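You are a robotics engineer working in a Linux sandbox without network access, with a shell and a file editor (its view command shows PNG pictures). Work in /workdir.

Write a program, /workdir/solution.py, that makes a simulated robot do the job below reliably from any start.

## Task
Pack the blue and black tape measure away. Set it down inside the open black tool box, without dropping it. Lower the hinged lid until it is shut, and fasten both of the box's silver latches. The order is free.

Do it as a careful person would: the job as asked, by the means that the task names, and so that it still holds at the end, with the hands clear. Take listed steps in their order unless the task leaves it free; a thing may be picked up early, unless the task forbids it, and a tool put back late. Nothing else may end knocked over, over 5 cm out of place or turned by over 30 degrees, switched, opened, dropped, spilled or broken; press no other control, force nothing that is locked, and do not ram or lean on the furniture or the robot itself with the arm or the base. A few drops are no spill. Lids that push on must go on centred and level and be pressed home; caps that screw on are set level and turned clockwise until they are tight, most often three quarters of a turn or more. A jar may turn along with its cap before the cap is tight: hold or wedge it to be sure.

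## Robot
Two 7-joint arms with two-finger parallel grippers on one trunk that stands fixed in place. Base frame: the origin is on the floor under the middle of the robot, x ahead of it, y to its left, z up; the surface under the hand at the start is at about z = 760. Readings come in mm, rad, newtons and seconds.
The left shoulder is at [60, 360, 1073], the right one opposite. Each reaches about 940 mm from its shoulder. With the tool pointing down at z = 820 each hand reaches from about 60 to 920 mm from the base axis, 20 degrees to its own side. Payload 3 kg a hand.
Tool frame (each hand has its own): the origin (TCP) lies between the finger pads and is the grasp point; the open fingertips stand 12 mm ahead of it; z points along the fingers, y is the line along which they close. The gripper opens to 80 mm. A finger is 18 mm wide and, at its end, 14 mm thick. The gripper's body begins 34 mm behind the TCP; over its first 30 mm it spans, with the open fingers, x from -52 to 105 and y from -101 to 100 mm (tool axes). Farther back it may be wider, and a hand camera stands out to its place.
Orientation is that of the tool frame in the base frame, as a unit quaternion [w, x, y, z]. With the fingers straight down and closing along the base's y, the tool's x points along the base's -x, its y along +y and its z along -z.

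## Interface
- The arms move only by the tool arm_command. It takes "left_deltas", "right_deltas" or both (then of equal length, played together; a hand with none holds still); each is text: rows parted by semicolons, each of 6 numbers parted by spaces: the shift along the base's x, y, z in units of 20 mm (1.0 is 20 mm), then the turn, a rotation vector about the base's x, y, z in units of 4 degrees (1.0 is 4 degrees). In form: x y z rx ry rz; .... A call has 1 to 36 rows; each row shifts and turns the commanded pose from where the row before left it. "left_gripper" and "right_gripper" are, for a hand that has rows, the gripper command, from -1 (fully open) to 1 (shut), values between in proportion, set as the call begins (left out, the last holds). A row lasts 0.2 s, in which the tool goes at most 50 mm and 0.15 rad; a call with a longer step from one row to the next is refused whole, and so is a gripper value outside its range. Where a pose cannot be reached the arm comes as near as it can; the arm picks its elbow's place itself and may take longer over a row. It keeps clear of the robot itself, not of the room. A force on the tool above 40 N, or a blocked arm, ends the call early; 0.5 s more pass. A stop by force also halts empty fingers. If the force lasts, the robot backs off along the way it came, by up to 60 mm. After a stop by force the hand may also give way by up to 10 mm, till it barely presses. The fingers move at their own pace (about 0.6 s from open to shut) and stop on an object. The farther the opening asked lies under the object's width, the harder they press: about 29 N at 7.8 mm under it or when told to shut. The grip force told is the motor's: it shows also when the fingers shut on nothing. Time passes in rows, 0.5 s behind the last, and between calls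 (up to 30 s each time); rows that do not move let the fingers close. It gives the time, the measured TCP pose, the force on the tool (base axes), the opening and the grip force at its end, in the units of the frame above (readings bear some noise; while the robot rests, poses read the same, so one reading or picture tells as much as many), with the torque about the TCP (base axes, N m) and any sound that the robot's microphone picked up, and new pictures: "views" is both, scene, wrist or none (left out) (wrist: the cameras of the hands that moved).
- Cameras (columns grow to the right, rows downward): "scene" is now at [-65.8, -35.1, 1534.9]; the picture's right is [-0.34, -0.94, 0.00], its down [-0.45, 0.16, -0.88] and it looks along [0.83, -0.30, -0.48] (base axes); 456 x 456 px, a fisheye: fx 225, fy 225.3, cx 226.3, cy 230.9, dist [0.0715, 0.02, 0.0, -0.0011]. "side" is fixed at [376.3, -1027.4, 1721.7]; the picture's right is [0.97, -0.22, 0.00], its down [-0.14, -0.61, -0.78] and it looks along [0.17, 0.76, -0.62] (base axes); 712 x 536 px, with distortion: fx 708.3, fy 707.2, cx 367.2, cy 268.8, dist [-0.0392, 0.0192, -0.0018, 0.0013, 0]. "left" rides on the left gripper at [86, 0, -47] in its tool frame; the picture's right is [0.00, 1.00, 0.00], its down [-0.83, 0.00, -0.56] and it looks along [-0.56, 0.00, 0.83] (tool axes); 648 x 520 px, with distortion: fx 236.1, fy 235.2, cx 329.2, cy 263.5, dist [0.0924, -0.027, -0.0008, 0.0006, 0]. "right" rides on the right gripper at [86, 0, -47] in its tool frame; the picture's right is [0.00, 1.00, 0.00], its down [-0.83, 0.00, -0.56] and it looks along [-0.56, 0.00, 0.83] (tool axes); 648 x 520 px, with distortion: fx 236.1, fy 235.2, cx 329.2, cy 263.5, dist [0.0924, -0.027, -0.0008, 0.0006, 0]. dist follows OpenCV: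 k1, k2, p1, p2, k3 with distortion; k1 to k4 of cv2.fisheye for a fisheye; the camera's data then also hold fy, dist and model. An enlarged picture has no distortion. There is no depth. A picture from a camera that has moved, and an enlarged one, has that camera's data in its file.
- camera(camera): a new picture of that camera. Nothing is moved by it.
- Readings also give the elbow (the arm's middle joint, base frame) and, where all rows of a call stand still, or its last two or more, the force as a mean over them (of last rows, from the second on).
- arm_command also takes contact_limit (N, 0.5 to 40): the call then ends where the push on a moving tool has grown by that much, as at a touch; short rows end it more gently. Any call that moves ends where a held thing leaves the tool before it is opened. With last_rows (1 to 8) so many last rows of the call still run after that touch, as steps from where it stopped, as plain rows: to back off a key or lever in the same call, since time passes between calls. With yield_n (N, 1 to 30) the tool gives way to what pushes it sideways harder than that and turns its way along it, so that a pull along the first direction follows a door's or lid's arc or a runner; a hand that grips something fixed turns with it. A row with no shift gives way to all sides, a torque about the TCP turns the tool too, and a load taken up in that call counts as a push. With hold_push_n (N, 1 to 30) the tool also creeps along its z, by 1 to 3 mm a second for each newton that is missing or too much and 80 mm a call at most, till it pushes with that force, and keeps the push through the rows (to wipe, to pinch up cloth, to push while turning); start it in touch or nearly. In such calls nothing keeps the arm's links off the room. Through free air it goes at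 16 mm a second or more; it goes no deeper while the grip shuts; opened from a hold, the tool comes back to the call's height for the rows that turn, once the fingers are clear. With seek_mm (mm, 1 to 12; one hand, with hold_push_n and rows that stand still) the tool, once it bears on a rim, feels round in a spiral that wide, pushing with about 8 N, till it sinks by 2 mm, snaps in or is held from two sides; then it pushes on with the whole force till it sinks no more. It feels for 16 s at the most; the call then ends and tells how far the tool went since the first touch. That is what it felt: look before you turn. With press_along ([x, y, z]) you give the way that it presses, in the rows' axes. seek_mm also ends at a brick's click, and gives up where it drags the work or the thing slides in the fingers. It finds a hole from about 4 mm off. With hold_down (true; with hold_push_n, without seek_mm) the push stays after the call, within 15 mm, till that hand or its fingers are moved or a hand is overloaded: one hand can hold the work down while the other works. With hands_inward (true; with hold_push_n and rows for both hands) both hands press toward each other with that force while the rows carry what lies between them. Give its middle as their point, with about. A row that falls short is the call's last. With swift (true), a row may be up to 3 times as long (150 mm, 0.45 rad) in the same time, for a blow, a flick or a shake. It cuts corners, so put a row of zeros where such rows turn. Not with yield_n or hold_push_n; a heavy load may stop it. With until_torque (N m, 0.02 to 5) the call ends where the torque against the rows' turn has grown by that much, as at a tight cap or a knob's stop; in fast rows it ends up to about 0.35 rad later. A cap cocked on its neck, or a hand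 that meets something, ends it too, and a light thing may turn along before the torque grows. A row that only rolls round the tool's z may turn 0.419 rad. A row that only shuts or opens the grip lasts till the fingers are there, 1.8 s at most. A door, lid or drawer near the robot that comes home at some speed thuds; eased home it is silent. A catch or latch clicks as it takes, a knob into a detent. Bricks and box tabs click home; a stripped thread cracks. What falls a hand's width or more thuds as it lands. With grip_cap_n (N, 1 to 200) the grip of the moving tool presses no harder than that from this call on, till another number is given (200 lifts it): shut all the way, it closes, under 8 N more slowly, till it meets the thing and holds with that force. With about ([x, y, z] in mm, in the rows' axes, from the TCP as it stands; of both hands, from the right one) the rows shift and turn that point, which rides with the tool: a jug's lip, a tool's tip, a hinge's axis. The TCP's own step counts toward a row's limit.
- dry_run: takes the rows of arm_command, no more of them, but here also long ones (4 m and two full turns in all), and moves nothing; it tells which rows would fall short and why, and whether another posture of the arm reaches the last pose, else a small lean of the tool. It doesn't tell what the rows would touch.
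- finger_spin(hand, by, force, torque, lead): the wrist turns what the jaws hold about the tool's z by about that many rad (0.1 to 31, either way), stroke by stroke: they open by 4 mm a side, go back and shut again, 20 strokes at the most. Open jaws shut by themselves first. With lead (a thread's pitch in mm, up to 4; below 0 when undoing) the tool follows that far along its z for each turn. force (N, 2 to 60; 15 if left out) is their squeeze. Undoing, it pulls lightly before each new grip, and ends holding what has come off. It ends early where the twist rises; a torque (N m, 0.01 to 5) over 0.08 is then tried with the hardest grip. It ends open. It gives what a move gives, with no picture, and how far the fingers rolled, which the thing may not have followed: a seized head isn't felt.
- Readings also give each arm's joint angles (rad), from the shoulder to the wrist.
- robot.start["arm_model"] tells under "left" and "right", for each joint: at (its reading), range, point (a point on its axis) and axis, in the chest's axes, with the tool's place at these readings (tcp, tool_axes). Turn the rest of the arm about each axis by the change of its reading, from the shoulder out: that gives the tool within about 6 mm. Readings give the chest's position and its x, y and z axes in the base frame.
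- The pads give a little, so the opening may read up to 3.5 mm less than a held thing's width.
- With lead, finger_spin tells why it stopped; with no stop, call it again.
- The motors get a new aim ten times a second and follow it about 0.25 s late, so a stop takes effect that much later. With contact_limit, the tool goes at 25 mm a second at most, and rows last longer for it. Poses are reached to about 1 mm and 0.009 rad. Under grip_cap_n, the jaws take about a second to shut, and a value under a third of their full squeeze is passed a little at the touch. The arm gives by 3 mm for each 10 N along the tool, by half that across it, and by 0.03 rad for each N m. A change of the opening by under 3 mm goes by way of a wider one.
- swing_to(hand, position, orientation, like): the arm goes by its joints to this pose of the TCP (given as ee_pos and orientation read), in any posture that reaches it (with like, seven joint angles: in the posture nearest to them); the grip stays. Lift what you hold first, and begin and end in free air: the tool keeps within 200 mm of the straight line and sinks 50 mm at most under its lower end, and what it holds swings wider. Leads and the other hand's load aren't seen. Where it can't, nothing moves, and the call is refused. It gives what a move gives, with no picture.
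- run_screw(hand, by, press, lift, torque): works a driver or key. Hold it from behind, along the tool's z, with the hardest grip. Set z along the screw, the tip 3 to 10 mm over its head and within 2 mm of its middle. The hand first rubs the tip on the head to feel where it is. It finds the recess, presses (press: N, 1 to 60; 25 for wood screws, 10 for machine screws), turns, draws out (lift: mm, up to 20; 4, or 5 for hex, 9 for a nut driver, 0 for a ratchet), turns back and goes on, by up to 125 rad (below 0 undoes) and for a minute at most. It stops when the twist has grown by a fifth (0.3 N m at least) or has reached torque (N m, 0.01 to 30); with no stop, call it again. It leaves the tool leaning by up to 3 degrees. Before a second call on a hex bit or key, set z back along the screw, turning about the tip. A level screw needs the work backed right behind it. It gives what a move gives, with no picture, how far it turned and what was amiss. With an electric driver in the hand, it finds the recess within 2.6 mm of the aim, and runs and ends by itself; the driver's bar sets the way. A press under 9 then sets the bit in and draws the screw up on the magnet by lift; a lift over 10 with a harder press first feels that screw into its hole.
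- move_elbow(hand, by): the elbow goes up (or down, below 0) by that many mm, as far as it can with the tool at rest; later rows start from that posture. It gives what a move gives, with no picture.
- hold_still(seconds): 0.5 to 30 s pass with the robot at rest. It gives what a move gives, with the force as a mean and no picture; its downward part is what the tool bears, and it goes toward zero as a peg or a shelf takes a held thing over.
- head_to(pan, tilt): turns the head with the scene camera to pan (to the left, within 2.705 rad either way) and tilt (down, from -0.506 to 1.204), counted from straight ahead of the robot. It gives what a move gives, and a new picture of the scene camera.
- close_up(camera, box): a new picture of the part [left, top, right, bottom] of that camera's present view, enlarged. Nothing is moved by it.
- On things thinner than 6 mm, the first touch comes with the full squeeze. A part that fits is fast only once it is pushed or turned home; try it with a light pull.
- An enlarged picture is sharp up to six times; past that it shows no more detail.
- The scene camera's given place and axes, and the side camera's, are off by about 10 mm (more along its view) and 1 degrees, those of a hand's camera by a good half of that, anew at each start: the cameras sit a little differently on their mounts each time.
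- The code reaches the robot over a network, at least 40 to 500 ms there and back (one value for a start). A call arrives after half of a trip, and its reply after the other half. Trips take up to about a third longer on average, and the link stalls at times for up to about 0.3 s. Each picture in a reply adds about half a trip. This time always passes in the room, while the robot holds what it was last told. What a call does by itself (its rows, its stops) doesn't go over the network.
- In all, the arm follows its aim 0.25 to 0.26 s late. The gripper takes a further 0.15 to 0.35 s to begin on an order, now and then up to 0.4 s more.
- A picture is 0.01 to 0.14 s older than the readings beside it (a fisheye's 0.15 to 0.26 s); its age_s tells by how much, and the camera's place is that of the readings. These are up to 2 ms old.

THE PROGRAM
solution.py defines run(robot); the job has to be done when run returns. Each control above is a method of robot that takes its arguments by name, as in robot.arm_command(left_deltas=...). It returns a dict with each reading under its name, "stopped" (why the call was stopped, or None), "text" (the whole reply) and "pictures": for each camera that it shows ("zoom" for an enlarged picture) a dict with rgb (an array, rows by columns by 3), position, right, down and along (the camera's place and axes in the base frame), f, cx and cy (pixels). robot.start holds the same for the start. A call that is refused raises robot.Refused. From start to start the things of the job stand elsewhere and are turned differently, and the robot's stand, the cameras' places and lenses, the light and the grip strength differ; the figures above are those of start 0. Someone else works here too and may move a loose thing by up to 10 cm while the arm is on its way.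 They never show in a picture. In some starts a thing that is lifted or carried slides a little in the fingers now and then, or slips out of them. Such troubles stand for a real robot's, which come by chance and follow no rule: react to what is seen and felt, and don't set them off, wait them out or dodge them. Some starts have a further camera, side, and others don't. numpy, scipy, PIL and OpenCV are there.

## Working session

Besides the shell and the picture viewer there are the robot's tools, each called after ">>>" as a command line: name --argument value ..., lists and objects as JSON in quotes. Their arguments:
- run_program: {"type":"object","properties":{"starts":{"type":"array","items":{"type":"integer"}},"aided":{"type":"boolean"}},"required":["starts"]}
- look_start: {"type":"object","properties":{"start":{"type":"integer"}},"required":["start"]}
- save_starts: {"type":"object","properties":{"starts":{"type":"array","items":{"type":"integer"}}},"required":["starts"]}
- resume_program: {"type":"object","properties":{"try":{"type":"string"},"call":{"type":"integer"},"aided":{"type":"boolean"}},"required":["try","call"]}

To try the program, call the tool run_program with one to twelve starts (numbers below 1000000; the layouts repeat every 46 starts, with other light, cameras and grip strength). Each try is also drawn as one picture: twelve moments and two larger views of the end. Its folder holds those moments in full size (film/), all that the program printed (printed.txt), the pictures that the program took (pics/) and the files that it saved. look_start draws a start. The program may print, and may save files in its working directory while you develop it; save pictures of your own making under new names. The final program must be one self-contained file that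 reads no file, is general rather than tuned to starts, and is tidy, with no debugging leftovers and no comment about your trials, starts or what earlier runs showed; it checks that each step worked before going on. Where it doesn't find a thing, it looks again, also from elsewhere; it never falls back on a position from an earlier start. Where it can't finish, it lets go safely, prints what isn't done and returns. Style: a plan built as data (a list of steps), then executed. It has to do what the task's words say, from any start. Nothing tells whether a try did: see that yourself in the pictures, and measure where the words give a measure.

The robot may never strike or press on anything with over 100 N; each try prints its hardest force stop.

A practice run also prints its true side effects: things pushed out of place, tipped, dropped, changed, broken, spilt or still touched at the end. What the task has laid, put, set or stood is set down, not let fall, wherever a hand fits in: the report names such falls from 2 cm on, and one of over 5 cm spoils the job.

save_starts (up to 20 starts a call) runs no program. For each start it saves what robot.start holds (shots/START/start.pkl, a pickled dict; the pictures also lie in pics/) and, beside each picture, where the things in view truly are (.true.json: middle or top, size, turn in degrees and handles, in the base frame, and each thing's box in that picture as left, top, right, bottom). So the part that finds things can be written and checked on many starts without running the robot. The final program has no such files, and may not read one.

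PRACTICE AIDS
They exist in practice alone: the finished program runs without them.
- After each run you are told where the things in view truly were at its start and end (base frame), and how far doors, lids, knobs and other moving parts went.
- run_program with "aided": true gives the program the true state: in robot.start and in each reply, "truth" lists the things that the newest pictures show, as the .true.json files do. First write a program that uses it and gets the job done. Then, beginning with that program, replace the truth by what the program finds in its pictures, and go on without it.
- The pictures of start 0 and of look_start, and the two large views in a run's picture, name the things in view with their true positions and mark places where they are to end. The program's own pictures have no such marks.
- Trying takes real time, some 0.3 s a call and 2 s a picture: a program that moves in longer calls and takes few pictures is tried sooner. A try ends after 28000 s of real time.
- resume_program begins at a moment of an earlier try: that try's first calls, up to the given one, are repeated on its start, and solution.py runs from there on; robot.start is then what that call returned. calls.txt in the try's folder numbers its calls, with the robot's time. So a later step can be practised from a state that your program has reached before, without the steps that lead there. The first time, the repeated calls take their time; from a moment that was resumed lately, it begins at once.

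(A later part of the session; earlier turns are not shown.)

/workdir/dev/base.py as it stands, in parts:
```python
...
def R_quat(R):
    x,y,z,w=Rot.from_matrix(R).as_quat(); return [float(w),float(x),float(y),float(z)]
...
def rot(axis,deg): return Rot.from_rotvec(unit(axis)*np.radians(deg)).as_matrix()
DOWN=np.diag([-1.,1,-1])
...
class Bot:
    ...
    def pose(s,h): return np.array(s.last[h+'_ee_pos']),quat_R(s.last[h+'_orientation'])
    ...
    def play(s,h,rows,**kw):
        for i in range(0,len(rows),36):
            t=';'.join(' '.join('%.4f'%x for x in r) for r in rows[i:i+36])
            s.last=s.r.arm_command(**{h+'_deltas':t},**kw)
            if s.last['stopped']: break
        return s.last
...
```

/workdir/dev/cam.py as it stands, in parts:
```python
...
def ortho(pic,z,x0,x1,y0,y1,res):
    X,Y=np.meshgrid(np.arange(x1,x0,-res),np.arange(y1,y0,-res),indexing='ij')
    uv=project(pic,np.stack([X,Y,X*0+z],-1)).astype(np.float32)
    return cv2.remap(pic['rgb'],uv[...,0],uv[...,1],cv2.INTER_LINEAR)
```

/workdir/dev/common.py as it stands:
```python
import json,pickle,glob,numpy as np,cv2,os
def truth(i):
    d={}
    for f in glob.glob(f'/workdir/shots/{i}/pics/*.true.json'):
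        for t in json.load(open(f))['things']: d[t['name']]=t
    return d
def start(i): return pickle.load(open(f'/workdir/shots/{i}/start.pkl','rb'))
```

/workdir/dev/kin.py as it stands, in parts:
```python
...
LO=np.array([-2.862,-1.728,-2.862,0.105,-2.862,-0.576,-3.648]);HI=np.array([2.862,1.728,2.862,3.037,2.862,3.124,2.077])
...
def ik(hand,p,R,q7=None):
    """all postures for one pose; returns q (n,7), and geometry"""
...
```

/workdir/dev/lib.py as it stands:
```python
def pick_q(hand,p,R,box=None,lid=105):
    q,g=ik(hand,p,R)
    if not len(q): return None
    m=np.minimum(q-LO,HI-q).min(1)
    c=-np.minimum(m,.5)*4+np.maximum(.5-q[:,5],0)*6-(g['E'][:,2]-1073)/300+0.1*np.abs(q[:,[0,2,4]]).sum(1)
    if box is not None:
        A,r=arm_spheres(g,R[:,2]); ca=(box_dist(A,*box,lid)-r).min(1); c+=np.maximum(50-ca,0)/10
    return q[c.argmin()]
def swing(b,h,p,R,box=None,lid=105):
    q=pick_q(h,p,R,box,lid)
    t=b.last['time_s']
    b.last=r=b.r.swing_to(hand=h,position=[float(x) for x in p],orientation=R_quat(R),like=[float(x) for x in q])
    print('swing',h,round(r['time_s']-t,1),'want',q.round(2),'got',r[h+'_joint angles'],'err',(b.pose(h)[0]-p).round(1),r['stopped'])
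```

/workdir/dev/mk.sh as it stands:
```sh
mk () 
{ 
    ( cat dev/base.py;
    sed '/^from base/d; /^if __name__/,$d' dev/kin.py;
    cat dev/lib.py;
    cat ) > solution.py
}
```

View /workdir/runs/014_start21/film.png

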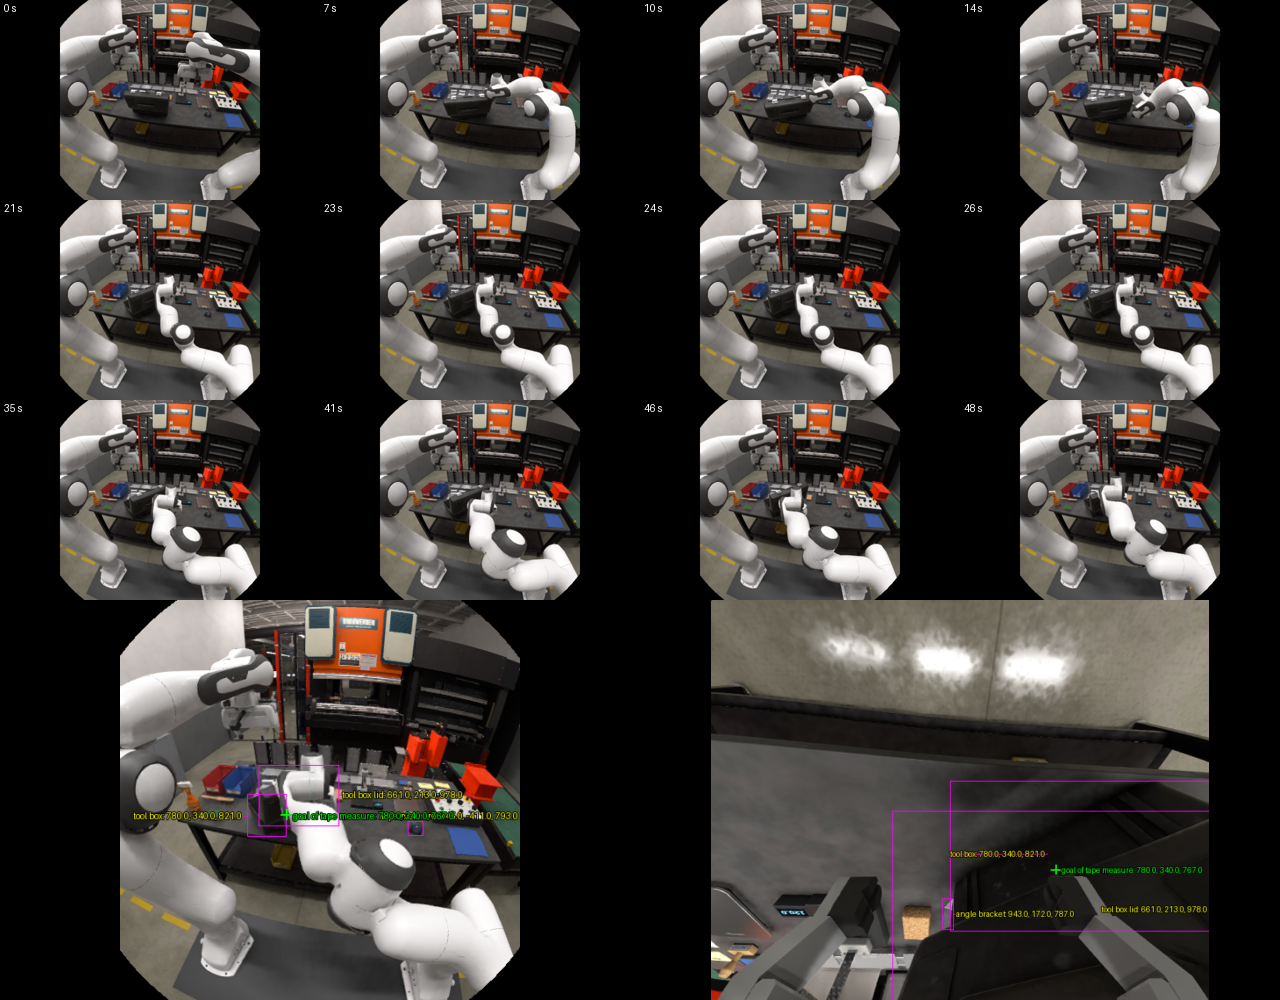

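```bash
cd /workdir; python3 - <<'E'
import sys; sys.path.insert(0,'dev')
from common import *
s=start(0); m=s['arm_model']
for h in ('right','left'):
    print(h); 
    x=m[h]
    print(x if not isinstance(x,dict) else {k:(v if k!='joints' else None) for k,v in x.items()})
    if isinstance(x,dict) and 'joints' in x:
        for j in x['joints']: print(j)
E
cat runs/014_start21/calls.txt | cut -c1-200 | head -8; ls runs/014_start21 runs/014_start21/pics | head -30
```

```text
right
{'at': [0.13212, 0.00419, 0.09634, 1.44042, -0.00052, 1.69698, 0.22864], 'range': [[-2.86234, 2.86234], [-1.72788, 1.72788], [-2.86234, 2.86234], [0.10472, 3.03687], [-2.86234, 2.86234], [-0.57596, 3.12414], [-3.64774, 2.07694]], 'point': [[60.0, -360.0, 0.0], [60.0, -360.0, 0.0], [61.3, -359.8, 316.0], [141.7, -341.1, 315.7], [502.6, -257.3, 445.8], [502.6, -257.3, 445.8], [588.3, -237.4, 338.8]], 'axis': [[0.0, 0.0, 1.0], [-0.1318, 0.9913, 0.0], [0.0042, 0.0006, 1.0], [-0.2265, 0.974, 0.0004], [0.9663, 0.2246, 0.1258], [-0.2264, 0.974, 0.0], [0.0, -0.0001, -1.0]], 'slides': [False, False, False, False, False, False, False], 'tcp': [588.3, -237.4, 238.8], 'tool_axes': [[-1.0, 0.0002, 0.0], [0.0002, 1.0, -0.0001], [0.0, -0.0001, -1.0]]}
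left
{'at': [0.06074, 0.02775, 0.09041, 1.45403, -0.00244, 1.65981, 0.15062], 'range': [[-2.86234, 2.86234], [-1.72788, 1.72788], [-2.86234, 2.86234], [0.10472, 3.03687], [-2.86234, 2.86234], [-0.57596, 3.12414], [-3.64774, 2.07694]], 'point': [[60.0, 360.0, 0.0], [60.0, 360.0, 0.0], [68.7, 359.5, 315.9], [150.3, 347.0, 313.6], [521.2, 290.9, 430.0], [521.2, 290.9, 430.0], [608.2, 277.6, 323.0]], 'axis': [[0.0, 0.0, -1.0], [0.0607, 0.9982, 0.0], [-0.0276, 0.0017, -0.9996], [0.1505, 0.9886, -0.0025], [-0.9847, 0.1497, -0.089], [0.1503, 0.9886, 0.0], [-0.0001, 0.0, 1.0]], 'slides': [False, False, False, False, False, False, False], 'tcp': [608.2, 277.6, 223.0], 'tool_axes': [[-1.0, 0.0003, -0.0001], [0.0003, 1.0, 0.0], [0.0001, 0.0, -1.0]]}
1 2.5 s swing_to
2 3.7 s arm_command
3 4.6 s arm_command
4 5.7 s arm_command
5 7.0 s arm_command
6 9.0 s arm_command
7 10.5 s arm_command
8 14.1 s arm_command
runs/014_start21:
calls.txt
film
film.png
pics
printed.txt
solution.py

runs/014_start21/pics:
000_left.json
000_left.png
000_right.json
000_right.png
000_scene.json
000_scene.png
000_side.json
000_side.png
004_scene.json
004_scene.png
005_scene.json
005_scene.png
006_scene.json
006_scene.png
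007_scene.json
007_scene.png
008_scene.json
008_scene.png
010_scene.json
010_scene.png
013_scene.json
```

```bash
cd /workdir; . dev/mk.sh; mk <<'E'
def run(robot):
    b=Bot(robot); rng=np.random.default_rng(1); log=[]; h='right'
    for trial in range(10):
        while True:
            p=np.array([rng.uniform(500,750),rng.uniform(-450,-50),rng.uniform(1170,1250)])
            R=rot(rng.normal(size=3)*[1,1,0],rng.uniform(0,60))@rot(Z,rng.uniform(-120,120))@DOWN
            q,g=ik(h,p,R)
            k=np.nonzero((np.minimum(q-LO,HI-q).min(1)>.35)&(g['E'][:,2]>1100)&(q[:,5]>.4)&(g['E'][:,1]<-200))[0] if len(q) else []
            if len(k): break
        b.last=robot.swing_to(hand=h,position=p.tolist(),orientation=R_quat(R),like=q[rng.choice(k)].tolist())
        log.append(('swing',b.last[h+'_joint angles'],b.pose(h)))
        b.last=robot.arm_command(right_deltas=';'.join(['0 0 0 0 0 0']*5)); log.append(('still',b.last[h+'_joint angles'],b.pose(h)))
        for j in range(6):
            p,R=b.pose(h)
            for tries in range(50):
                p2=p+rng.normal(size=3)*[50,60,25]; R2=rot(rng.normal(size=3),rng.uniform(0,25))@R
                if p2[2]>1150 and p2[1]<0 and len(ik(h,p2,R2)[0])>30: break
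            st=[40,10][j%2]
            rows=b.rows(h,[(p2,R2)],st,st/6+1); b.play(h,rows); log.append(('move%d'%len(rows),b.last[h+'_joint angles'],b.pose(h)))
    pickle.dump(log,open('elbow.pkl','wb'))
E
```

```text
(no output)
```

>>> run_program --starts '[25]'

```text
start 25: the program ran to its end; ended at 173 s after 80 calls; force stops 0; side effects: none; picture: runs/015_start25/film.png
truly, at the start (base frame, mm): tape measure middle [739.0, -137.0, 793.0], turned 180.0 degrees; tool box middle [803.0, 289.0, 821.0], turned -95.0 degrees; tool box lid middle [977.0, 274.0, 978.0], turned to 105.0 degrees (shut 0.0, open 105.0); left tool box latch middle [678.0, 412.0, 855.0], turned to 90.0 degrees (shut 0.0, open 90.0); right tool box latch middle [659.0, 189.0, 855.0], turned to 90.0 degrees (shut 0.0, open 90.0)
truly, at the end (base frame, mm): tape measure middle [739.0, -137.0, 793.0], turned 180.0 degrees; tool box middle [803.0, 289.0, 821.0], turned -95.0 degrees; tool box lid middle [977.0, 274.0, 978.0], turned to 105.0 degrees (shut 0.0, open 105.0); left tool box latch middle [678.0, 412.0, 855.0], turned to 90.0 degrees (shut 0.0, open 90.0); right tool box latch middle [659.0, 189.0, 855.0], turned to 90.0 degrees (shut 0.0, open 90.0)
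truly, parts that move: tool box lid turns from 0 (shut) to 105 (open) degrees: 105 at the start, 105 to 105 on the way, 105 at the end; left tool box latch turns from 0 (shut) to 90 (open) degrees: 90 at the start, 90 to 90 on the way, 90 at the end; right tool box latch turns from 0 (shut) to 90 (open) degrees: 90 at the start, 90 to 90 on the way, 90 at the end; gauge slider slides from 0 (shut) to 98 (open) mm: 0 at the start, 0 to 0 on the way, 0 at the end
```

```bash
cd /workdir; cat > dev/fk.py <<'E'
import numpy as np
from base import *
S=np.array([60,-360,1073.])
def rx(a): c,s=np.cos(a),np.sin(a); return np.array([[1,0,0],[0,c,-s],[0,s,c]])
def ry(a): c,s=np.cos(a),np.sin(a); return np.array([[c,0,s],[0,1,0],[-s,0,c]])
def rz(a): c,s=np.cos(a),np.sin(a); return np.array([[c,-s,0],[s,c,0],[0,0,1]])
def fk(q):
    R=rz(q[0]); ax=[R[:,2]]; pt=[S]
    R=R@ry(q[1]); ax.append(R[:,1]); pt.append(S)
    R=R@rz(q[2]); ax.append(R[:,2]); pt.append(S)
    E=S+R@[82.5,0,316]; R=R@ry(q[3]); ax.append(R[:,1]); pt.append(E)
    W=E+R@[-82.5,0,384]; R=R@rz(q[4]); ax.append(R[:,2]); pt.append(W)
    R=R@ry(q[5]); ax.append(R[:,1]); pt.append(W)
    F=W+R@[-88,0,0]; R=R@rz(q[6]); ax.append(R[:,2]); pt.append(F)
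    p=F+207*R[:,2]; ax=np.array(ax); pt=np.array(pt)
    return p,R,np.r_[np.cross(ax,p-pt).T/1000,ax.T],E
E
python3 - <<'E'
import sys,pickle,glob; sys.path.insert(0,'/workdir/dev')
from fk import *
np.set_printoptions(precision=3,suppress=True,linewidth=170)
log=pickle.load(open(glob.glob('/workdir/runs/015_start25/**/elbow.pkl',recursive=True)[0],'rb'))
p,R,J,E=fk(log[0][1]); print(p,log[0][2][0],np.abs(R-log[0][2][1]).max())
def sim(q,p2,R2,n=20):
    q=np.array(q); p1,R1,_,_=fk(q); w=Rot.from_matrix(R2@R1.T).as_rotvec()
    for f in list(np.linspace(0,1,n+1)[1:])+[1,1]:
        p,R,J,E=fk(q); e=np.r_[(p1+(p2-p1)*f-p)/1000,Rot.from_matrix(Rot.from_rotvec(w*f).as_matrix()@R1@R.T).as_rotvec()]
        q=q+np.linalg.pinv(J)@e
    return q
for a,b in zip(log,log[1:]):
    if b[0]=='swing': print(); continue
    p2,R2,J,E2=fk(b[1]); q=sim(a[1],p2,R2); n=np.linalg.svd(J)[2][-1]; n*=np.sign(n[0]-n[2])
    print(b[0],np.array(b[1]),'null err %.3f'%((b[1]-q)@n),'elbow err %.0f'%np.linalg.norm(fk(q)[3]-E2),'n',n.round(2))
E
```

```text
[ 637.193 -438.976 1230.846] [ 637.5 -438.6 1230.5] 0.0011133619050121835
still [ 1.703 -1.147 -1.115  1.744 -1.     1.583  0.698] null err 0.000 elbow err 0 n [ 0.31 -0.54  0.28 -0.06 -0.53  0.45  0.23]
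move4 [ 1.662 -1.286 -1.068  1.73  -1.     1.651  0.218] null err 0.004 elbow err 1 n [-0.32  0.53 -0.32  0.06  0.52 -0.44 -0.23]
move18 [ 1.292 -1.424 -0.929  1.913 -0.953  1.831  0.054] null err -0.014 elbow err 2 n [ 0.41 -0.52  0.28 -0.06 -0.43  0.47  0.28]
move2 [ 1.253 -1.365 -0.862  1.754 -0.771  2.011  0.147] null err 0.015 elbow err 3 n [ 0.45 -0.49  0.31 -0.07 -0.41  0.4   0.36]
move5 [ 1.176 -1.372 -0.878  1.93  -0.894  1.89   0.291] null err -0.000 elbow err 0 n [ 0.45 -0.51  0.24 -0.07 -0.41  0.46  0.31]
move1 [ 1.204 -1.356 -0.922  1.892 -0.855  1.918  0.281] null err -0.011 elbow err 2 n [ 0.42 -0.52  0.25 -0.07 -0.41  0.44  0.33]
move6 [ 1.351 -1.147 -1.009  1.637 -0.935  2.046  0.187] null err 0.006 elbow err 1 n [ 0.38 -0.52  0.31 -0.07 -0.46  0.44  0.29]

still [-1.18  -0.449  0.873  2.018  0.264  1.218 -0.974] null err 0.000 elbow err 0 n [ 0.64  0.32 -0.43  0.02 -0.43 -0.1   0.32]
move3 [-1.272 -0.108  0.866  1.794  0.208  1.243 -0.874] null err 0.053 elbow err 2 n [ 0.73  0.09 -0.66  0.01 -0.13 -0.02  0.09]
move6 [-1.281 -0.194  0.972  1.869  0.166  1.157 -0.756] null err -0.058 elbow err 4 n [ 0.71  0.2  -0.59  0.01 -0.27 -0.04  0.19]
move3 [-1.285  0.155  0.949  1.67  -0.068  1.265 -0.646] null err 0.037 elbow err 2 n [ 0.63 -0.14 -0.73  0.    0.19 -0.01 -0.13]
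move5 [-1.244  0.192  0.953  1.599  0.017  1.293 -0.496] null err 0.014 elbow err 1 n [ 0.6  -0.16 -0.73 -0.    0.24  0.   -0.15]
move3 [-1.36  -0.38   0.859  2.019  0.147  1.178 -0.606] null err -0.062 elbow err 7 n [ 0.66  0.28 -0.49  0.01 -0.39 -0.05  0.29]
move6 [-1.297 -0.482  0.812  2.007  0.23   1.257 -0.513] null err 0.021 elbow err 3 n [ 0.65  0.31 -0.42  0.02 -0.43 -0.09  0.33]

still [-1.119  0.192  1.154  1.606 -0.243  1.845  0.375] null err 0.001 elbow err 0 n [ 0.56 -0.25 -0.73  0.01  0.21 -0.06 -0.19]
move2 [-1.169 -0.377  1.     1.826  0.087  1.73   0.087] null err -0.040 elbow err 5 n [ 0.68  0.39 -0.4   0.01 -0.33 -0.04  0.34]
move10 [-1.103 -0.709  0.791  2.131 -0.002  1.442  0.101] null err 0.035 elbow err 6 n [ 0.6   0.4  -0.31 -0.   -0.45  0.    0.42]
move2 [-1.129 -0.85   0.845  2.201 -0.009  1.44   0.264] null err -0.015 elbow err 3 n [ 0.54  0.46 -0.23 -0.   -0.48  0.01  0.46]
move10 [-1.044 -0.925  0.593  2.323 -0.086  1.326  0.01 ] null err 0.003 elbow err 1 n [ 0.6   0.33 -0.3  -0.01 -0.49  0.05  0.45]
move3 [-1.138 -1.016  0.794  2.306 -0.274  1.449  0.117] null err 0.015 elbow err 3 n [ 0.52  0.46 -0.19 -0.03 -0.48  0.16  0.47]
move7 [-1.274 -1.065  0.789  2.253 -0.382  1.56   0.157] null err -0.002 elbow err 0 n [ 0.53  0.48 -0.13 -0.05 -0.44  0.23  0.47]

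still [ 1.634 -0.658 -1.187  2.04  -0.251  1.021 -1.457] null err 0.001 elbow err 0 n [ 0.34 -0.5  -0.1  -0.03 -0.64  0.12  0.45]
move2 [ 1.47  -0.852 -1.108  2.096 -0.239  1.133 -1.511] null err 0.014 elbow err 2 n [ 0.35 -0.52 -0.07 -0.03 -0.62  0.12  0.46]
move16 [ 2.093 -0.56  -1.679  1.702 -0.257  1.011 -1.297] null err 0.004 elbow err 1 n [ 0.09  0.49 -0.37  0.03  0.66 -0.11 -0.4 ]
move3 [ 2.327 -0.391 -1.796  1.628 -0.363  1.112 -1.018] null err -0.013 elbow err 2 n [ 0.25  0.44 -0.53  0.04  0.58 -0.14 -0.33]
move5 [ 2.485 -0.506 -1.878  1.559 -0.38   1.136 -0.913] null err -0.013 elbow err 1 n [ 0.26  0.42 -0.55  0.04  0.58 -0.14 -0.32]
move2 [ 2.1   -0.431 -1.611  1.955 -0.22   0.702 -0.967] null err 0.059 elbow err 8 n [ 0.03  0.46 -0.18  0.03  0.72 -0.09 -0.47]
move9 [ 1.595 -0.396 -1.204  2.117 -0.468  0.714 -1.044] null err -0.009 elbow err 1 n [ 0.43 -0.4  -0.29 -0.05 -0.62  0.18  0.4 ]

still [ 1.227  0.522 -1.201  1.255  0.492  1.571 -0.286] null err -0.001 elbow err 0 n [ 0.27  0.37 -0.67 -0.04  0.51  0.16 -0.24]
move2 [ 1.346  0.483 -1.222  1.431  0.461  1.435 -0.258] null err -0.021 elbow err 2 n [ 0.29  0.4  -0.63 -0.04  0.5   0.17 -0.27]
move3 [ 1.415  0.497 -1.262  1.452  0.468  1.454 -0.143] null err 0.025 elbow err 3 n [ 0.26  0.42 -0.61 -0.04  0.52  0.18 -0.28]
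move2 [ 1.651  0.335 -1.454  1.662  0.346  1.365 -0.134] null err -0.003 elbow err 0 n [ 0.16  0.52 -0.49 -0.04  0.56  0.16 -0.36]
move11 [ 2.257  0.527 -2.112  1.984  0.323  1.388 -0.25 ] null err 0.013 elbow err 2 n [ 0.56 -0.46 -0.28  0.03 -0.48 -0.15  0.38]
move2 [ 2.271  0.585 -2.171  1.986  0.225  1.6   -0.286] null err -0.001 elbow err 0 n [ 0.59 -0.47 -0.28  0.03 -0.42 -0.11  0.41]
move9 [ 1.984 -0.106 -1.703  1.765  0.005  1.749  0.141] null err 0.042 elbow err 5 n [ 0.48  0.38 -0.68 -0.    0.29  0.   -0.28]

still [-0.806 -0.157  1.082  2.119  0.283  0.433 -1.766] null err 0.000 elbow err 0 n [ 0.62  0.17 -0.58  0.02 -0.41 -0.05  0.28]
move2 [-0.813  0.201  1.185  1.834 -0.475  0.668 -1.03 ] null err -0.045 elbow err 3 n [ 0.5  -0.27 -0.62  0.04  0.45 -0.12 -0.27]
move10 [-0.443  0.476  0.873  1.522 -0.857  0.747 -0.773] null err 0.026 elbow err 2 n [ 0.44 -0.25 -0.65  0.05  0.48 -0.21 -0.2 ]
move3 [-0.182  0.632  0.855  1.201 -0.754  1.126 -0.733] null err 0.024 elbow err 2 n [ 0.35 -0.25 -0.68  0.04  0.53 -0.2  -0.18]
move6 [-0.464  0.38   0.923  1.646 -0.771  0.773 -0.637] null err -0.037 elbow err 3 n [ 0.48 -0.25 -0.66  0.04  0.44 -0.19 -0.21]
move2 [-0.169  0.599  0.71   1.328 -1.1    0.941 -0.578] null err 0.019 elbow err 1 n [ 0.42 -0.21 -0.7   0.03  0.46 -0.25 -0.12]
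move8 [-0.363  0.538  0.873  1.442 -0.721  1.005 -0.73 ] null err 0.017 elbow err 1 n [ 0.41 -0.27 -0.66  0.04  0.49 -0.2  -0.21]

still [ 0.499  0.389 -0.742  1.185  0.304  1.976  1.196] null err -0.002 elbow err 0 n [ 0.5   0.18 -0.77 -0.02  0.28  0.07 -0.19]
move3 [ 0.538  0.291 -0.728  1.354  0.408  2.075  1.389] null err -0.012 elbow err 1 n [ 0.57  0.15 -0.76 -0.02  0.19  0.08 -0.16]
move8 [ 0.583  0.335 -0.67   1.239  0.45   2.133  1.522] null err -0.018 elbow err 1 n [ 0.55  0.15 -0.77 -0.03  0.21  0.09 -0.17]
move4 [ 0.812 -0.206 -0.546  1.712 -0.148  1.85   1.682] null err -0.005 elbow err 0 n [ 0.75 -0.09 -0.63 -0.01 -0.13  0.02  0.13]
move5 [ 0.892 -0.337 -0.555  1.817 -0.059  1.805  1.655] null err 0.061 elbow err 5 n [ 0.75 -0.15 -0.57 -0.   -0.2   0.02  0.22]
move2 [ 0.894 -0.457 -0.532  1.859 -0.075  1.728  1.553] null err -0.014 elbow err 1 n [ 0.75 -0.19 -0.49 -0.01 -0.27  0.03  0.28]
move7 [ 0.871 -0.382 -0.447  1.808 -0.283  1.878  1.534] null err -0.021 elbow err 2 n [ 0.76 -0.13 -0.55 -0.02 -0.2   0.08  0.23]

still [ 1.396 -0.265 -1.155  1.772 -0.236  1.658 -0.201] null err -0.001 elbow err 0 n [ 0.67 -0.39 -0.42 -0.02 -0.35  0.09  0.3 ]
move2 [ 1.459  0.047 -1.269  1.712  0.021  1.607 -0.278] null err -0.022 elbow err 1 n [ 0.67  0.1  -0.73 -0.    0.09  0.   -0.08]
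move9 [ 1.534 -0.091 -1.11   1.712 -0.089  1.766 -0.038] null err -0.037 elbow err 2 n [ 0.74 -0.13 -0.64 -0.   -0.11  0.01  0.11]
move3 [ 1.588 -0.337 -1.044  1.799 -0.302  1.67  -0.206] null err 0.071 elbow err 8 n [ 0.68 -0.38 -0.41 -0.03 -0.34  0.12  0.31]
move5 [ 1.662 -0.023 -1.253  1.55  -0.056  1.806 -0.4  ] null err -0.024 elbow err 0 n [ 0.72 -0.05 -0.69 -0.   -0.04  0.    0.04]
move3 [ 1.667 -0.211 -0.93   1.7   -0.482  1.772  0.091] null err -0.007 elbow err 0 n [ 0.75 -0.2  -0.57 -0.02 -0.2   0.1   0.17]
move11 [ 1.614  0.218 -1.093  1.398 -0.134  1.646 -0.099] null err 0.074 elbow err 4 n [ 0.54  0.22 -0.75  0.01  0.27 -0.03 -0.18]

still [-0.74  -0.457  0.834  2.054  0.384  1.005  0.857] null err 0.000 elbow err 0 n [ 0.62  0.29 -0.43  0.03 -0.47 -0.14  0.32]
move3 [-0.78  -0.01   1.14   1.545  0.054  1.491  1.119] null err 0.023 elbow err 0 n [ 0.71  0.02 -0.7   0.   -0.02 -0.    0.01]
move2 [-0.716  0.124  1.164  1.48  -0.08   1.522  1.159] null err -0.001 elbow err 0 n [ 0.6  -0.17 -0.74  0.    0.21 -0.01 -0.13]
move3 [-0.892 -0.028  1.033  1.548  0.199  1.545  0.819] null err 0.025 elbow err 0 n [ 0.72  0.03 -0.69  0.   -0.04 -0.01  0.03]
move9 [-0.902 -0.054  0.944  1.52   0.367  1.742  0.41 ] null err 0.020 elbow err 0 n [ 0.73  0.05 -0.68  0.   -0.06 -0.02  0.04]
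move3 [-0.761  0.024  1.077  1.52   0.035  1.424  0.565] null err 0.030 elbow err 0 n [ 0.69 -0.03 -0.72 -0.    0.04  0.   -0.03]
move3 [-0.77  -0.035  1.059  1.62   0.096  1.246  0.517] null err 0.005 elbow err 0 n [ 0.72  0.04 -0.69  0.   -0.06 -0.    0.04]

still [-1.052  0.906  1.782  1.688 -1.218  1.623 -0.098] null err 0.002 elbow err 0 n [-0.17 -0.58 -0.33  0.04  0.53 -0.48 -0.14]
move2 [-1.086  0.956  1.857  1.805 -1.264  1.489 -0.052] null err -0.005 elbow err 1 n [-0.22 -0.59 -0.26  0.04  0.52 -0.5  -0.13]
move14 [-1.026  0.85   2.018  1.848 -1.196  1.616 -0.283] null err -0.015 elbow err 2 n [ 0.37  0.56  0.13 -0.04 -0.49  0.51  0.16]
move4 [-1.271  0.942  2.251  2.063 -1.072  1.897 -0.445] null err -0.004 elbow err 1 n [ 0.53  0.51 -0.03 -0.06 -0.38  0.51  0.24]
move12 [-0.93   0.709  2.032  1.751 -0.986  1.852 -0.44 ] null err 0.008 elbow err 1 n [ 0.44  0.55  0.07 -0.06 -0.47  0.45  0.25]
move2 [-0.955  0.723  2.04   1.723 -1.087  1.745 -0.473] null err -0.009 elbow err 1 n [ 0.43  0.54  0.1  -0.05 -0.5   0.47  0.2 ]
move8 [-1.059  0.756  2.171  1.866 -1.068  1.925 -0.712] null err -0.010 elbow err 2 n [ 0.53  0.51 -0.03 -0.06 -0.42  0.48  0.23]
```

```bash
cd /workdir; cat > /tmp/w.py <<'E'
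import sys,pickle,glob; sys.path.insert(0,'/workdir/dev')
from fk import *
from scipy.optimize import least_squares
np.set_printoptions(precision=3,suppress=True,linewidth=170)
log=pickle.load(open(glob.glob('/workdir/runs/015_start25/**/elbow.pkl',recursive=True)[0],'rb'))
def sim(q,p2,R2,W,n=12):
    q=np.array(q); p1,R1,_,_=fk(q); w=Rot.from_matrix(R2@R1.T).as_rotvec()
    for f in list(np.linspace(0,1,n+1)[1:])+[1]:
        p,R,J,E=fk(q); e=np.r_[(p1+(p2-p1)*f-p)/1000,Rot.from_matrix(Rot.from_rotvec(w*f).as_matrix()@R1@R.T).as_rotvec()]
        q=q+W*(np.linalg.pinv(J*W)@e)
    return q
def res(x):
    W=np.exp(np.r_[0,x]); o=[]
    for a,b in zip(log,log[1:]):
        if not b[0].startswith('move'): continue
        p2,R2,J,E2=fk(b[1]); q=sim(a[1],p2,R2,W); n=np.linalg.svd(J)[2][-1]; n*=np.sign(n[0]-n[2]); o.append((b[1]-q)@n)
    return np.array(o)
print(res(np.zeros(6)).std()); r=least_squares(res,np.zeros(6),max_nfev=8); print(np.exp(r.x),r.fun.std(),np.abs(r.fun).max())
E
python3 /tmp/w.py
```

```text
0.027642435668636563
[1.031 1.008 1.031 1.027 0.968 1.022] 0.02662253357204957 0.06673453367332492
```

```bash
mkdir -p /workdir/src; cd /workdir; cat > src/a_geometry.py <<'E'
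"""Put the tape measure into the tool box, lower the lid and fasten both latches."""
from collections import namedtuple
from itertools import product

import cv2
import numpy as np
from scipy.optimize import least_squares, minimize
from scipy.spatial.transform import Rotation

X, Y, Z = np.eye(3)
HANDS = ("left", "right")
TABLE = 760.0


class Failed(Exception):
    """A step could not be done."""


# ---------------------------------------------------------------- geometry

def cos(degrees):
    return np.cos(np.radians(degrees))


def sin(degrees):
    return np.sin(np.radians(degrees))


def wrap(degrees, period=360):
    return (degrees + period / 2) % period - period / 2


def dot(a, b):
    return (a * b).sum(-1)


def length(a):
    return np.sqrt(dot(a, a))


def unit(a):
    return a / length(a)[..., None]


def heading(degrees):
    return np.array([cos(degrees), sin(degrees), 0.0])


def bearing(a):
    return np.degrees(np.arctan2(a[1], a[0]))


def turn(axis, degrees):
    return Rotation.from_rotvec(unit(axis) * np.radians(degrees)).as_matrix()


def axes(along, across):
    """Tool axes with the fingers pointing `along` and closing `across`."""
    z = unit(along)
    y = unit(across - z * dot(z, across))
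    return np.array([np.cross(y, z), y, z]).T


def rolled(R, side):
    """The same grasp with the camera on one side (1) or the other (-1)."""
    return R * [side, side, 1]


def block_distance(points, low, high, rounding=0.0):
    """Signed distance of points to an axis-parallel block."""
    low, high = np.asarray(low, float), np.asarray(high, float)
    d = np.abs(points - (low + high) / 2) - (high - low) / 2 + rounding
    return length(np.maximum(d, 0)) + np.minimum(d.max(-1), 0) - rounding


class Box(namedtuple("Box", "x y facing lid")):
    """The tool box. Its own axes: u toward the latches, v along the hinge, z up."""

    HALF_WIDTH, HALF_LENGTH, RIM, FLOOR = 104.0, 200.0, 883.0, 767.0
    HINGE = np.array([-106.0, 0.0, 884.0])
    LID_LENGTH, LID_DEPTH, HANDLE = 210.0, 55.0, 84.0
    LATCH_V = 112.0

    @property
    def centre(self):
        return np.array([self.x, self.y, 0.0])

    @property
    def u(self):
        return heading(self.facing)

    @property
    def v(self):
        return heading(self.facing + 90)

    @property
    def frame(self):
        return np.array([self.u, self.v, Z])

    @property
    def lid_frame(self):
        """Rows: from the hinge to the lid's front, along the hinge, out of the lid's top."""
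        c, s = cos(self.lid), sin(self.lid)
        return np.array([c * self.u + s * Z, self.v, c * Z - s * self.u])

    def point(self, uvz):
        return self.centre + np.asarray(uvz, float) @ self.frame

    def lid_point(self, place):
        return self.point(self.HINGE) + np.asarray(place, float) @ self.lid_frame

    def local(self, points):
        return (points - self.centre) @ self.frame.T

    def distance(self, points):
        p = self.local(points)
        p[..., 1] = np.abs(p[..., 1])
        body = np.maximum(block_distance(p, (-106, -200, 700), (105, 200, self.RIM)),
                          -block_distance(p, (-99, -195, self.FLOOR), (99, 195, 2000)))
        latch = block_distance(p, (104, 90, 848), (165, 134, 868))
        q = (points - self.point(self.HINGE)) @ self.lid_frame.T
        lid = block_distance(q, (0, -200, 0), (212, 200, self.LID_DEPTH), 3)
        handle = block_distance(q, (96, -85, 55), (116, 85, self.HANDLE))
        return np.minimum.reduce([body, latch, lid, handle])


Tape = namedtuple("Tape", "x y yaw")
TAPE_SIZE = np.array([72.0, 32.0, 67.0])


class Room(namedtuple("Room", "edge box tape")):
    """What the arms keep clear of; `edge` is the x of the bench's front edge."""

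    FREE_STRIP = 295.0

    def distance(self, points):
        x = self.edge + self.FREE_STRIP
        parts = [block_distance(points, (self.edge, -2000, 0), (2000, 2000, TABLE)),
                 block_distance(points, (x, -2000, 0), (2000, 2000, TABLE + 25)),
                 block_distance(points, (x + 70, -2000, 0), (2000, 2000, TABLE + 260)),
                 block_distance(points, (-400, -170, 0), (120, 170, 1700))]
        if self.box:
            parts.append(self.box.distance(points))
        if self.tape:
            p = (points - [self.tape.x, self.tape.y, TABLE + TAPE_SIZE[2] / 2]) @ turn(Z, self.tape.yaw)
            parts.append(block_distance(p, -TAPE_SIZE / 2, TAPE_SIZE / 2, 8))
        return np.minimum.reduce(parts)


E
cat > src/b_arm.py <<'E'
# ---------------------------------------------------------------- arm model

SHOULDER = np.array([60.0, -360.0, 1073.0])
UPPER_ARM, FOREARM, ELBOW_OFFSET, WRIST_OFFSET, HAND_LENGTH = 316.0, 384.0, 82.5, 88.0, 207.0
JOINT_LOW = np.array([-2.862, -1.728, -2.862, 0.75, -2.862, 0.05, -3.648])
JOINT_HIGH = np.array([2.862, 1.728, 2.862, 3.037, 2.862, 3.124, 2.077])
MIRROR = {"left": np.array([1.0, -1.0, 1.0]), "right": np.ones(3)}
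FOREARM_BALLS = np.array([(0, 0, 52), (0, 40, 52), (0, 80, 52), (60, 92, 36), (110, 85, 36),
                          (160, 62, 42), (220, 5, 56), (280, 0, 58), (330, 0, 58)], float)


def mirrored(hand, p, R):
    """The left arm is the mirror image of the right one, for which the model is written."""
    m = MIRROR[hand]
    return p * m, R * m * m[:, None]


def right_arm(q):
    """For postures q (n, 7): joint axes, a point on each of them, and the tool's pose."""
    x, y, z = (np.tile(a, (len(q), 1)) for a in (X, Y, Z))
    at = np.tile(SHOULDER, (len(q), 1))
    joint_axes, points = [], []
    for k in range(7):
        c, s = np.cos(q[:, k:k + 1]), np.sin(q[:, k:k + 1])
        if k == 3:
            at = at + ELBOW_OFFSET * x + UPPER_ARM * z
        elif k == 4:
            at = at - ELBOW_OFFSET * x + FOREARM * z
        elif k == 6:
            at = at - WRIST_OFFSET * x
        if k % 2:
            x, z = x * c - z * s, x * s + z * c
        else:
            x, y = x * c + y * s, y * c - x * s
        joint_axes.append(y if k % 2 else z)
        points.append(at)
    return np.stack(joint_axes, 1), np.stack(points, 1), at + HAND_LENGTH * z, np.stack([x, y, z], 2)


def tool_pose(hand, q):
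    return mirrored(hand, *right_arm(q)[2:])


def postures(hand, p, R, count):
    """Up to `count` postures, spread over the elbow's circle, that bring the tool to a pose."""
    def angle(a, b, about):
        return np.arctan2(dot(np.cross(a, b), about), dot(a, b))

    p, R = mirrored(hand, p, R)
    q7 = np.tile(np.linspace(JOINT_LOW[6], JOINT_HIGH[6], 200), 2)
    branch = np.repeat([1, -1], 200)[:, None]
    c, s = np.cos(q7)[:, None], np.sin(q7)[:, None]
    a6 = R[:, 1] * c + R[:, 0] * s
    wrist = p - HAND_LENGTH * R[:, 2] - WRIST_OFFSET * (R[:, 1] * s - R[:, 0] * c) - SHOULDER
    span, line = length(wrist), unit(wrist)
    l1, l2 = np.hypot(UPPER_ARM, ELBOW_OFFSET), np.hypot(FOREARM, ELBOW_OFFSET)
    b1, b2 = np.arctan2(ELBOW_OFFSET, UPPER_ARM), np.arctan2(ELBOW_OFFSET, FOREARM)
    with np.errstate(invalid="ignore"):
        q4 = np.arccos((span ** 2 - l1 ** 2 - l2 ** 2) / (2 * l1 * l2)) + b1 + b2
        lean = np.arccos((span ** 2 + l2 ** 2 - l1 ** 2) / (2 * span * l2)) + b2
        e = unit(line - a6 * dot(line, a6)[:, None])
        share = (np.cos(lean) / dot(line, e))[:, None]
        a5 = e * share + branch * np.cross(a6, e) * np.sqrt(1 - share ** 2)
    a4 = unit(np.cross(line, a5))
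    a3 = a5 * np.cos(q4)[:, None] - np.cross(a4, a5) * np.sin(q4)[:, None]
    q5, q6 = angle(a4, a6, a5), angle(a5, R[:, 2], a6)
    shoulders = []
    for flip in (1, -1):
        q1 = np.arctan2(flip * a3[:, 1], flip * a3[:, 0])
        q3 = angle(np.stack([-np.sin(q1), np.cos(q1), 0 * q1], 1), a4, a3)
        shoulders.append(np.stack([q1, flip * np.arccos(np.clip(a3[:, 2], -1, 1)), q3, q4, q5, q6, q7], 1))
    twist = [np.abs(q[:, [0, 2]]).sum(1, keepdims=True) for q in shoulders]
    q = np.where(twist[0] < twist[1], *shoulders)
    q = q[joint_room(q) > 0.05]
    return q[np.unique(np.linspace(0, len(q) - 1, count).astype(int))] if len(q) else q


def joint_room(q):
    return np.minimum(q - JOINT_LOW, JOINT_HIGH - q).min(-1)


def follow(hand, q, p, R):
    """The postures that the arm's controller takes from q to nearby poses, and the miss in mm."""
    p, R = mirrored(hand, p, R)
    for _ in range(3):
        joint_axes, points, tcp, tool = right_arm(q)
        twist = np.cross(tool, R, axis=1).sum(2) / 2
        error = np.concatenate([(p - tcp) / 300, twist], 1)
        J = np.concatenate([np.cross(joint_axes, tcp[:, None] - points) / 300, joint_axes], 2)
        normal = J.transpose(0, 2, 1) @ J + 1e-4 * np.eye(6)
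        q = q + (J @ np.linalg.solve(normal, error[..., None]))[..., 0]
    return q, 300 * length(error)


def arm_balls(hand, q):
    """Balls that cover the arm from its upper part to the flange."""
    a, points, _, R = right_arm(q)
    elbow, wrist, flange = points[:, 3], points[:, 4], points[:, 6]
    centres = [wrist - back * a[:, 4] + out * a[:, 5] for back, out, _ in FOREARM_BALLS]
    centres += [elbow + k * a[:, 3] for k in (-45, 0, 45)]
    centres += [SHOULDER + 230 * a[:, 2], (wrist + flange) / 2, flange - 20 * R[:, :, 2]]
    return np.stack(centres, 1) * MIRROR[hand], np.r_[FOREARM_BALLS[:, 2], 60, 60, 60, 65, 50, 48]


def hand_balls(hand, p, R, opening=None):
    """Balls that cover the hand and its camera, and the fingers if their opening is given."""
    k = 1 if hand == "left" else -1
    balls = [(92, 0, -56, 17), (70, 0, -69, 7), (50, 0, -81, 7), (0, 0, -135, 45), (0, 0, -170, 45),
             (0, k * 50, -132, 26), (0, k * 72, -128, 18), (0, -k * 85, -115, 14)]
    balls += [(-41, y, z, 12) for y in (-6, 6) for z in (-53, -69)]
    for y in np.linspace(-84, 84, 8):
        balls += [(0, y, -52, 18), (0, y * 0.95, -75, 26), (0, y * 0.9, -98, 30)]
    if opening is not None:
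        for side, (out, z, r) in product((-1, 1), [(7, 4, 8), (10, -8, 9), (16, -22, 11)]):
            balls.append((0, side * (opening / 2 + out), z, r))
    balls = np.array(balls, float)
    return p[..., None, :] + balls[:, :3] @ np.swapaxes(R, -1, -2), balls[:, 3]


def clearance(room, balls):
    centres, radii = balls
    return (room.distance(centres) - radii).min(-1)


def body_clearance(room, hand, q, opening):
    return np.minimum(clearance(room, arm_balls(hand, q)),
                      clearance(room, hand_balls(hand, *tool_pose(hand, q), opening)))


E
cat > src/c_plan.py <<'E'
# ---------------------------------------------------------------- stroke planning

# One point of a stroke. `opening` is None where the fingers are meant to touch something;
# `room` is the room as it will be at that moment.
Point = namedtuple("Point", "p R opening room")
Choice = namedtuple("Choice", "score hand stroke q end note")


def between(p0, R0, p1, R1, step, angle):
    """Evenly spaced poses after the first one up to the second."""
    spin = Rotation.from_matrix(R1 @ R0.T).as_rotvec()
    n = int(max(1, np.ceil(length(p1 - p0) / step), np.ceil(np.degrees(length(spin)) / angle)))
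    shares = np.arange(1, n + 1)[:, None] / n
    return p0 + (p1 - p0) * shares, Rotation.from_rotvec(spin * shares).as_matrix() @ R0


def rate(hand, stroke, q=None, hand_gap=3.0):
    """Plays a stroke on the arm model. Gives the score, first and last posture of the best way."""
    first = stroke[0]
    q = postures(hand, first.p, first.R, 16) if q is None else q
    if not len(q):
        return None
    legs = [(first.p[None], first.R[None])]
    legs += [between(a.p, a.R, b.p, b.R, 35, 12) for a, b in zip(stroke, stroke[1:])]
    gap = np.inf
    for point, (p, R) in zip(stroke, legs):
        gap = min(gap, clearance(point.room, hand_balls(hand, p, R, point.opening)).min())
        if gap < hand_gap:
            return None
    begin, arm_gap, ease = q, np.full(len(q), 60.0), np.minimum(joint_room(q), 0.4)
    for point, leg in zip(stroke, legs):
        for p, R in zip(*leg):
            q, miss = follow(hand, q, p[None], R[None])
            arm_gap = np.minimum(arm_gap, clearance(point.room, arm_balls(hand, q)))
            ease = np.minimum(ease, joint_room(q))
            good = (miss < 1) & (arm_gap > 8) & (ease > 0.03)
            if not good.any():
                return None
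            q, begin, arm_gap, ease = q[good], begin[good], arm_gap[good], ease[good]
    elbow_height = right_arm(begin)[1][:, 3, 2] - SHOULDER[2]
    score = (2 * min(gap, 20) + 8 * np.sqrt(arm_gap) + 80 * np.sqrt(ease) + np.minimum(elbow_height, 150) / 15
             - 2 * np.abs(begin[:, [0, 2, 4]]).sum(1))
    best = score.argmax()
    return score[best], begin[best], q[best], (round(gap), round(arm_gap[best]), round(ease[best], 2))


def choose(options, hand_gap=3.0):
    """The best of the options (hand, stroke, cost, note), or None if the arms can do none."""
    best = None
    for hand, stroke, cost, note in options:
        rating = rate(hand, stroke, hand_gap=hand_gap)
        if rating and (best is None or rating[0] - cost > best.score):
            best = Choice(rating[0] - cost, hand, stroke, rating[1], rating[2], (note, rating[3]))
    return best


E
cat > dev/ld.py <<'E'
import glob,sys,time
sys.path.insert(0,'/workdir/dev')
for f in sorted(glob.glob('/workdir/src/[a-y]_*.py')): exec(compile(open(f).read(),f,'exec'))
from common import truth,start
np.set_printoptions(precision=2,suppress=True,linewidth=170)
def true_room(i,edge=None):
    t=truth(i); b=t['tool box']; tp=t['tape measure']
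    box=Box(b['centre'][0],b['centre'][1],b['yaw']-90,105)
    return Room(EDGES[i] if edge is None else edge,box,Tape(tp['centre'][0],tp['centre'][1],tp['yaw']))
EDGES={i:540+start(i)['pictures']['side']['position'][0]-376 for i in range(46)}
E
python3 - <<'E'
exec(open('/workdir/dev/ld.py').read())
print({i:round(e) for i,e in EDGES.items()})
r=true_room(21); q=np.array([[0.518, 0.742, 0.031, 1.306, -0.234, 0.845, 0.681],[0.524, 0.738, 0.028, 1.312, -0.237, 0.812, 0.693]])
c,rad=arm_balls('right',q); print((r.distance(c)-rad).round())
s=start(3)
for h in HANDS:
    q=np.array([s[h+'_joint angles']]); p,R=tool_pose(h,q); print(p,s[h+'_ee_pos']); Q=postures(h,p[0],R[0],5); print(Q, tool_pose(h,Q)[0].std(0))
    print(follow(h,q,p+[10,20,30],turn(X,10)@R)[1])
E
```

```text
{0: 540, 1: 1248, 2: 846, 3: 1288, 4: 512, 5: 506, 6: 1070, 7: 894, 8: 782, 9: 840, 10: 1132, 11: 412, 12: 1451, 13: 1035, 14: 1197, 15: 1379, 16: 307, 17: 842, 18: 1166, 19: 962, 20: 263, 21: 939, 22: 1010, 23: 1252, 24: 823, 25: 1106, 26: 1327, 27: 1059, 28: 1589, 29: 1301, 30: 1112, 31: 1494, 32: 669, 33: 1242, 34: 374, 35: 759, 36: 815, 37: 878, 38: 1524, 39: 519, 40: 1376, 41: 1211, 42: 527, 43: 998, 44: 1503, 45: 762}
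[[ 38.   9.  -4.  52.  94. 138. 197. 231. 193. 160. 125.  94.  71.  48.  83.]
 [ 37.   8.  -4.  52.  95. 139. 198. 229. 192. 158. 123.  93.  70.  47.  83.]]
[[ 532.4   202.31 1285.28]] [531.9, 202.0, 1285.2]
[[-2.11 -1.53  0.53  1.56  1.5   2.61 -0.6 ]
 [-1.22 -0.61  1.09  1.68  0.54  1.75 -0.11]
 [ 0.95 -0.2  -0.55  1.71 -0.1   1.61  0.41]
 [ 2.05 -0.82 -1.06  1.65 -0.73  1.88  0.9 ]
 [-0.25  1.6   2.74  1.56 -1.66  2.74  1.24]] [0. 0. 0.]
[0.01]
[[ 562.47 -305.78 1263.41]] [562.6, -305.3, 1263.1]
[[-2.25 -1.53  0.62  1.61  1.45  2.52 -0.8 ]
 [-1.45 -0.63  1.12  1.72  0.57  1.71 -0.34]
 [ 0.21 -0.16 -0.09  1.76 -0.01  1.55  0.12]
 [ 1.7  -0.67 -1.12  1.72 -0.6   1.73  0.58]
 [ 2.71 -1.67 -0.37  1.62 -1.73  2.77  1.01]] [0. 0. 0.]
[0.01]
```

```bash
cd /workdir; sed -i '/^EDGES/d' dev/ld.py; python3 - <<'E'
import sys; sys.path.insert(0,'dev')
from common import *; from cam import *
rows=[]
for i in (0,7,21,26,38):
    s=start(i); ims=[ortho(s['pictures'][c],760,300,1100,-800,800,4) for c in ('scene','left','right')]
    rows.append(np.hstack(ims))
im=np.vstack(rows); cv2.imwrite('dev/out/o.png',(255*(im[...,::-1]/255.)**.7).astype(np.uint8))
E
```

```text
(no output)
```

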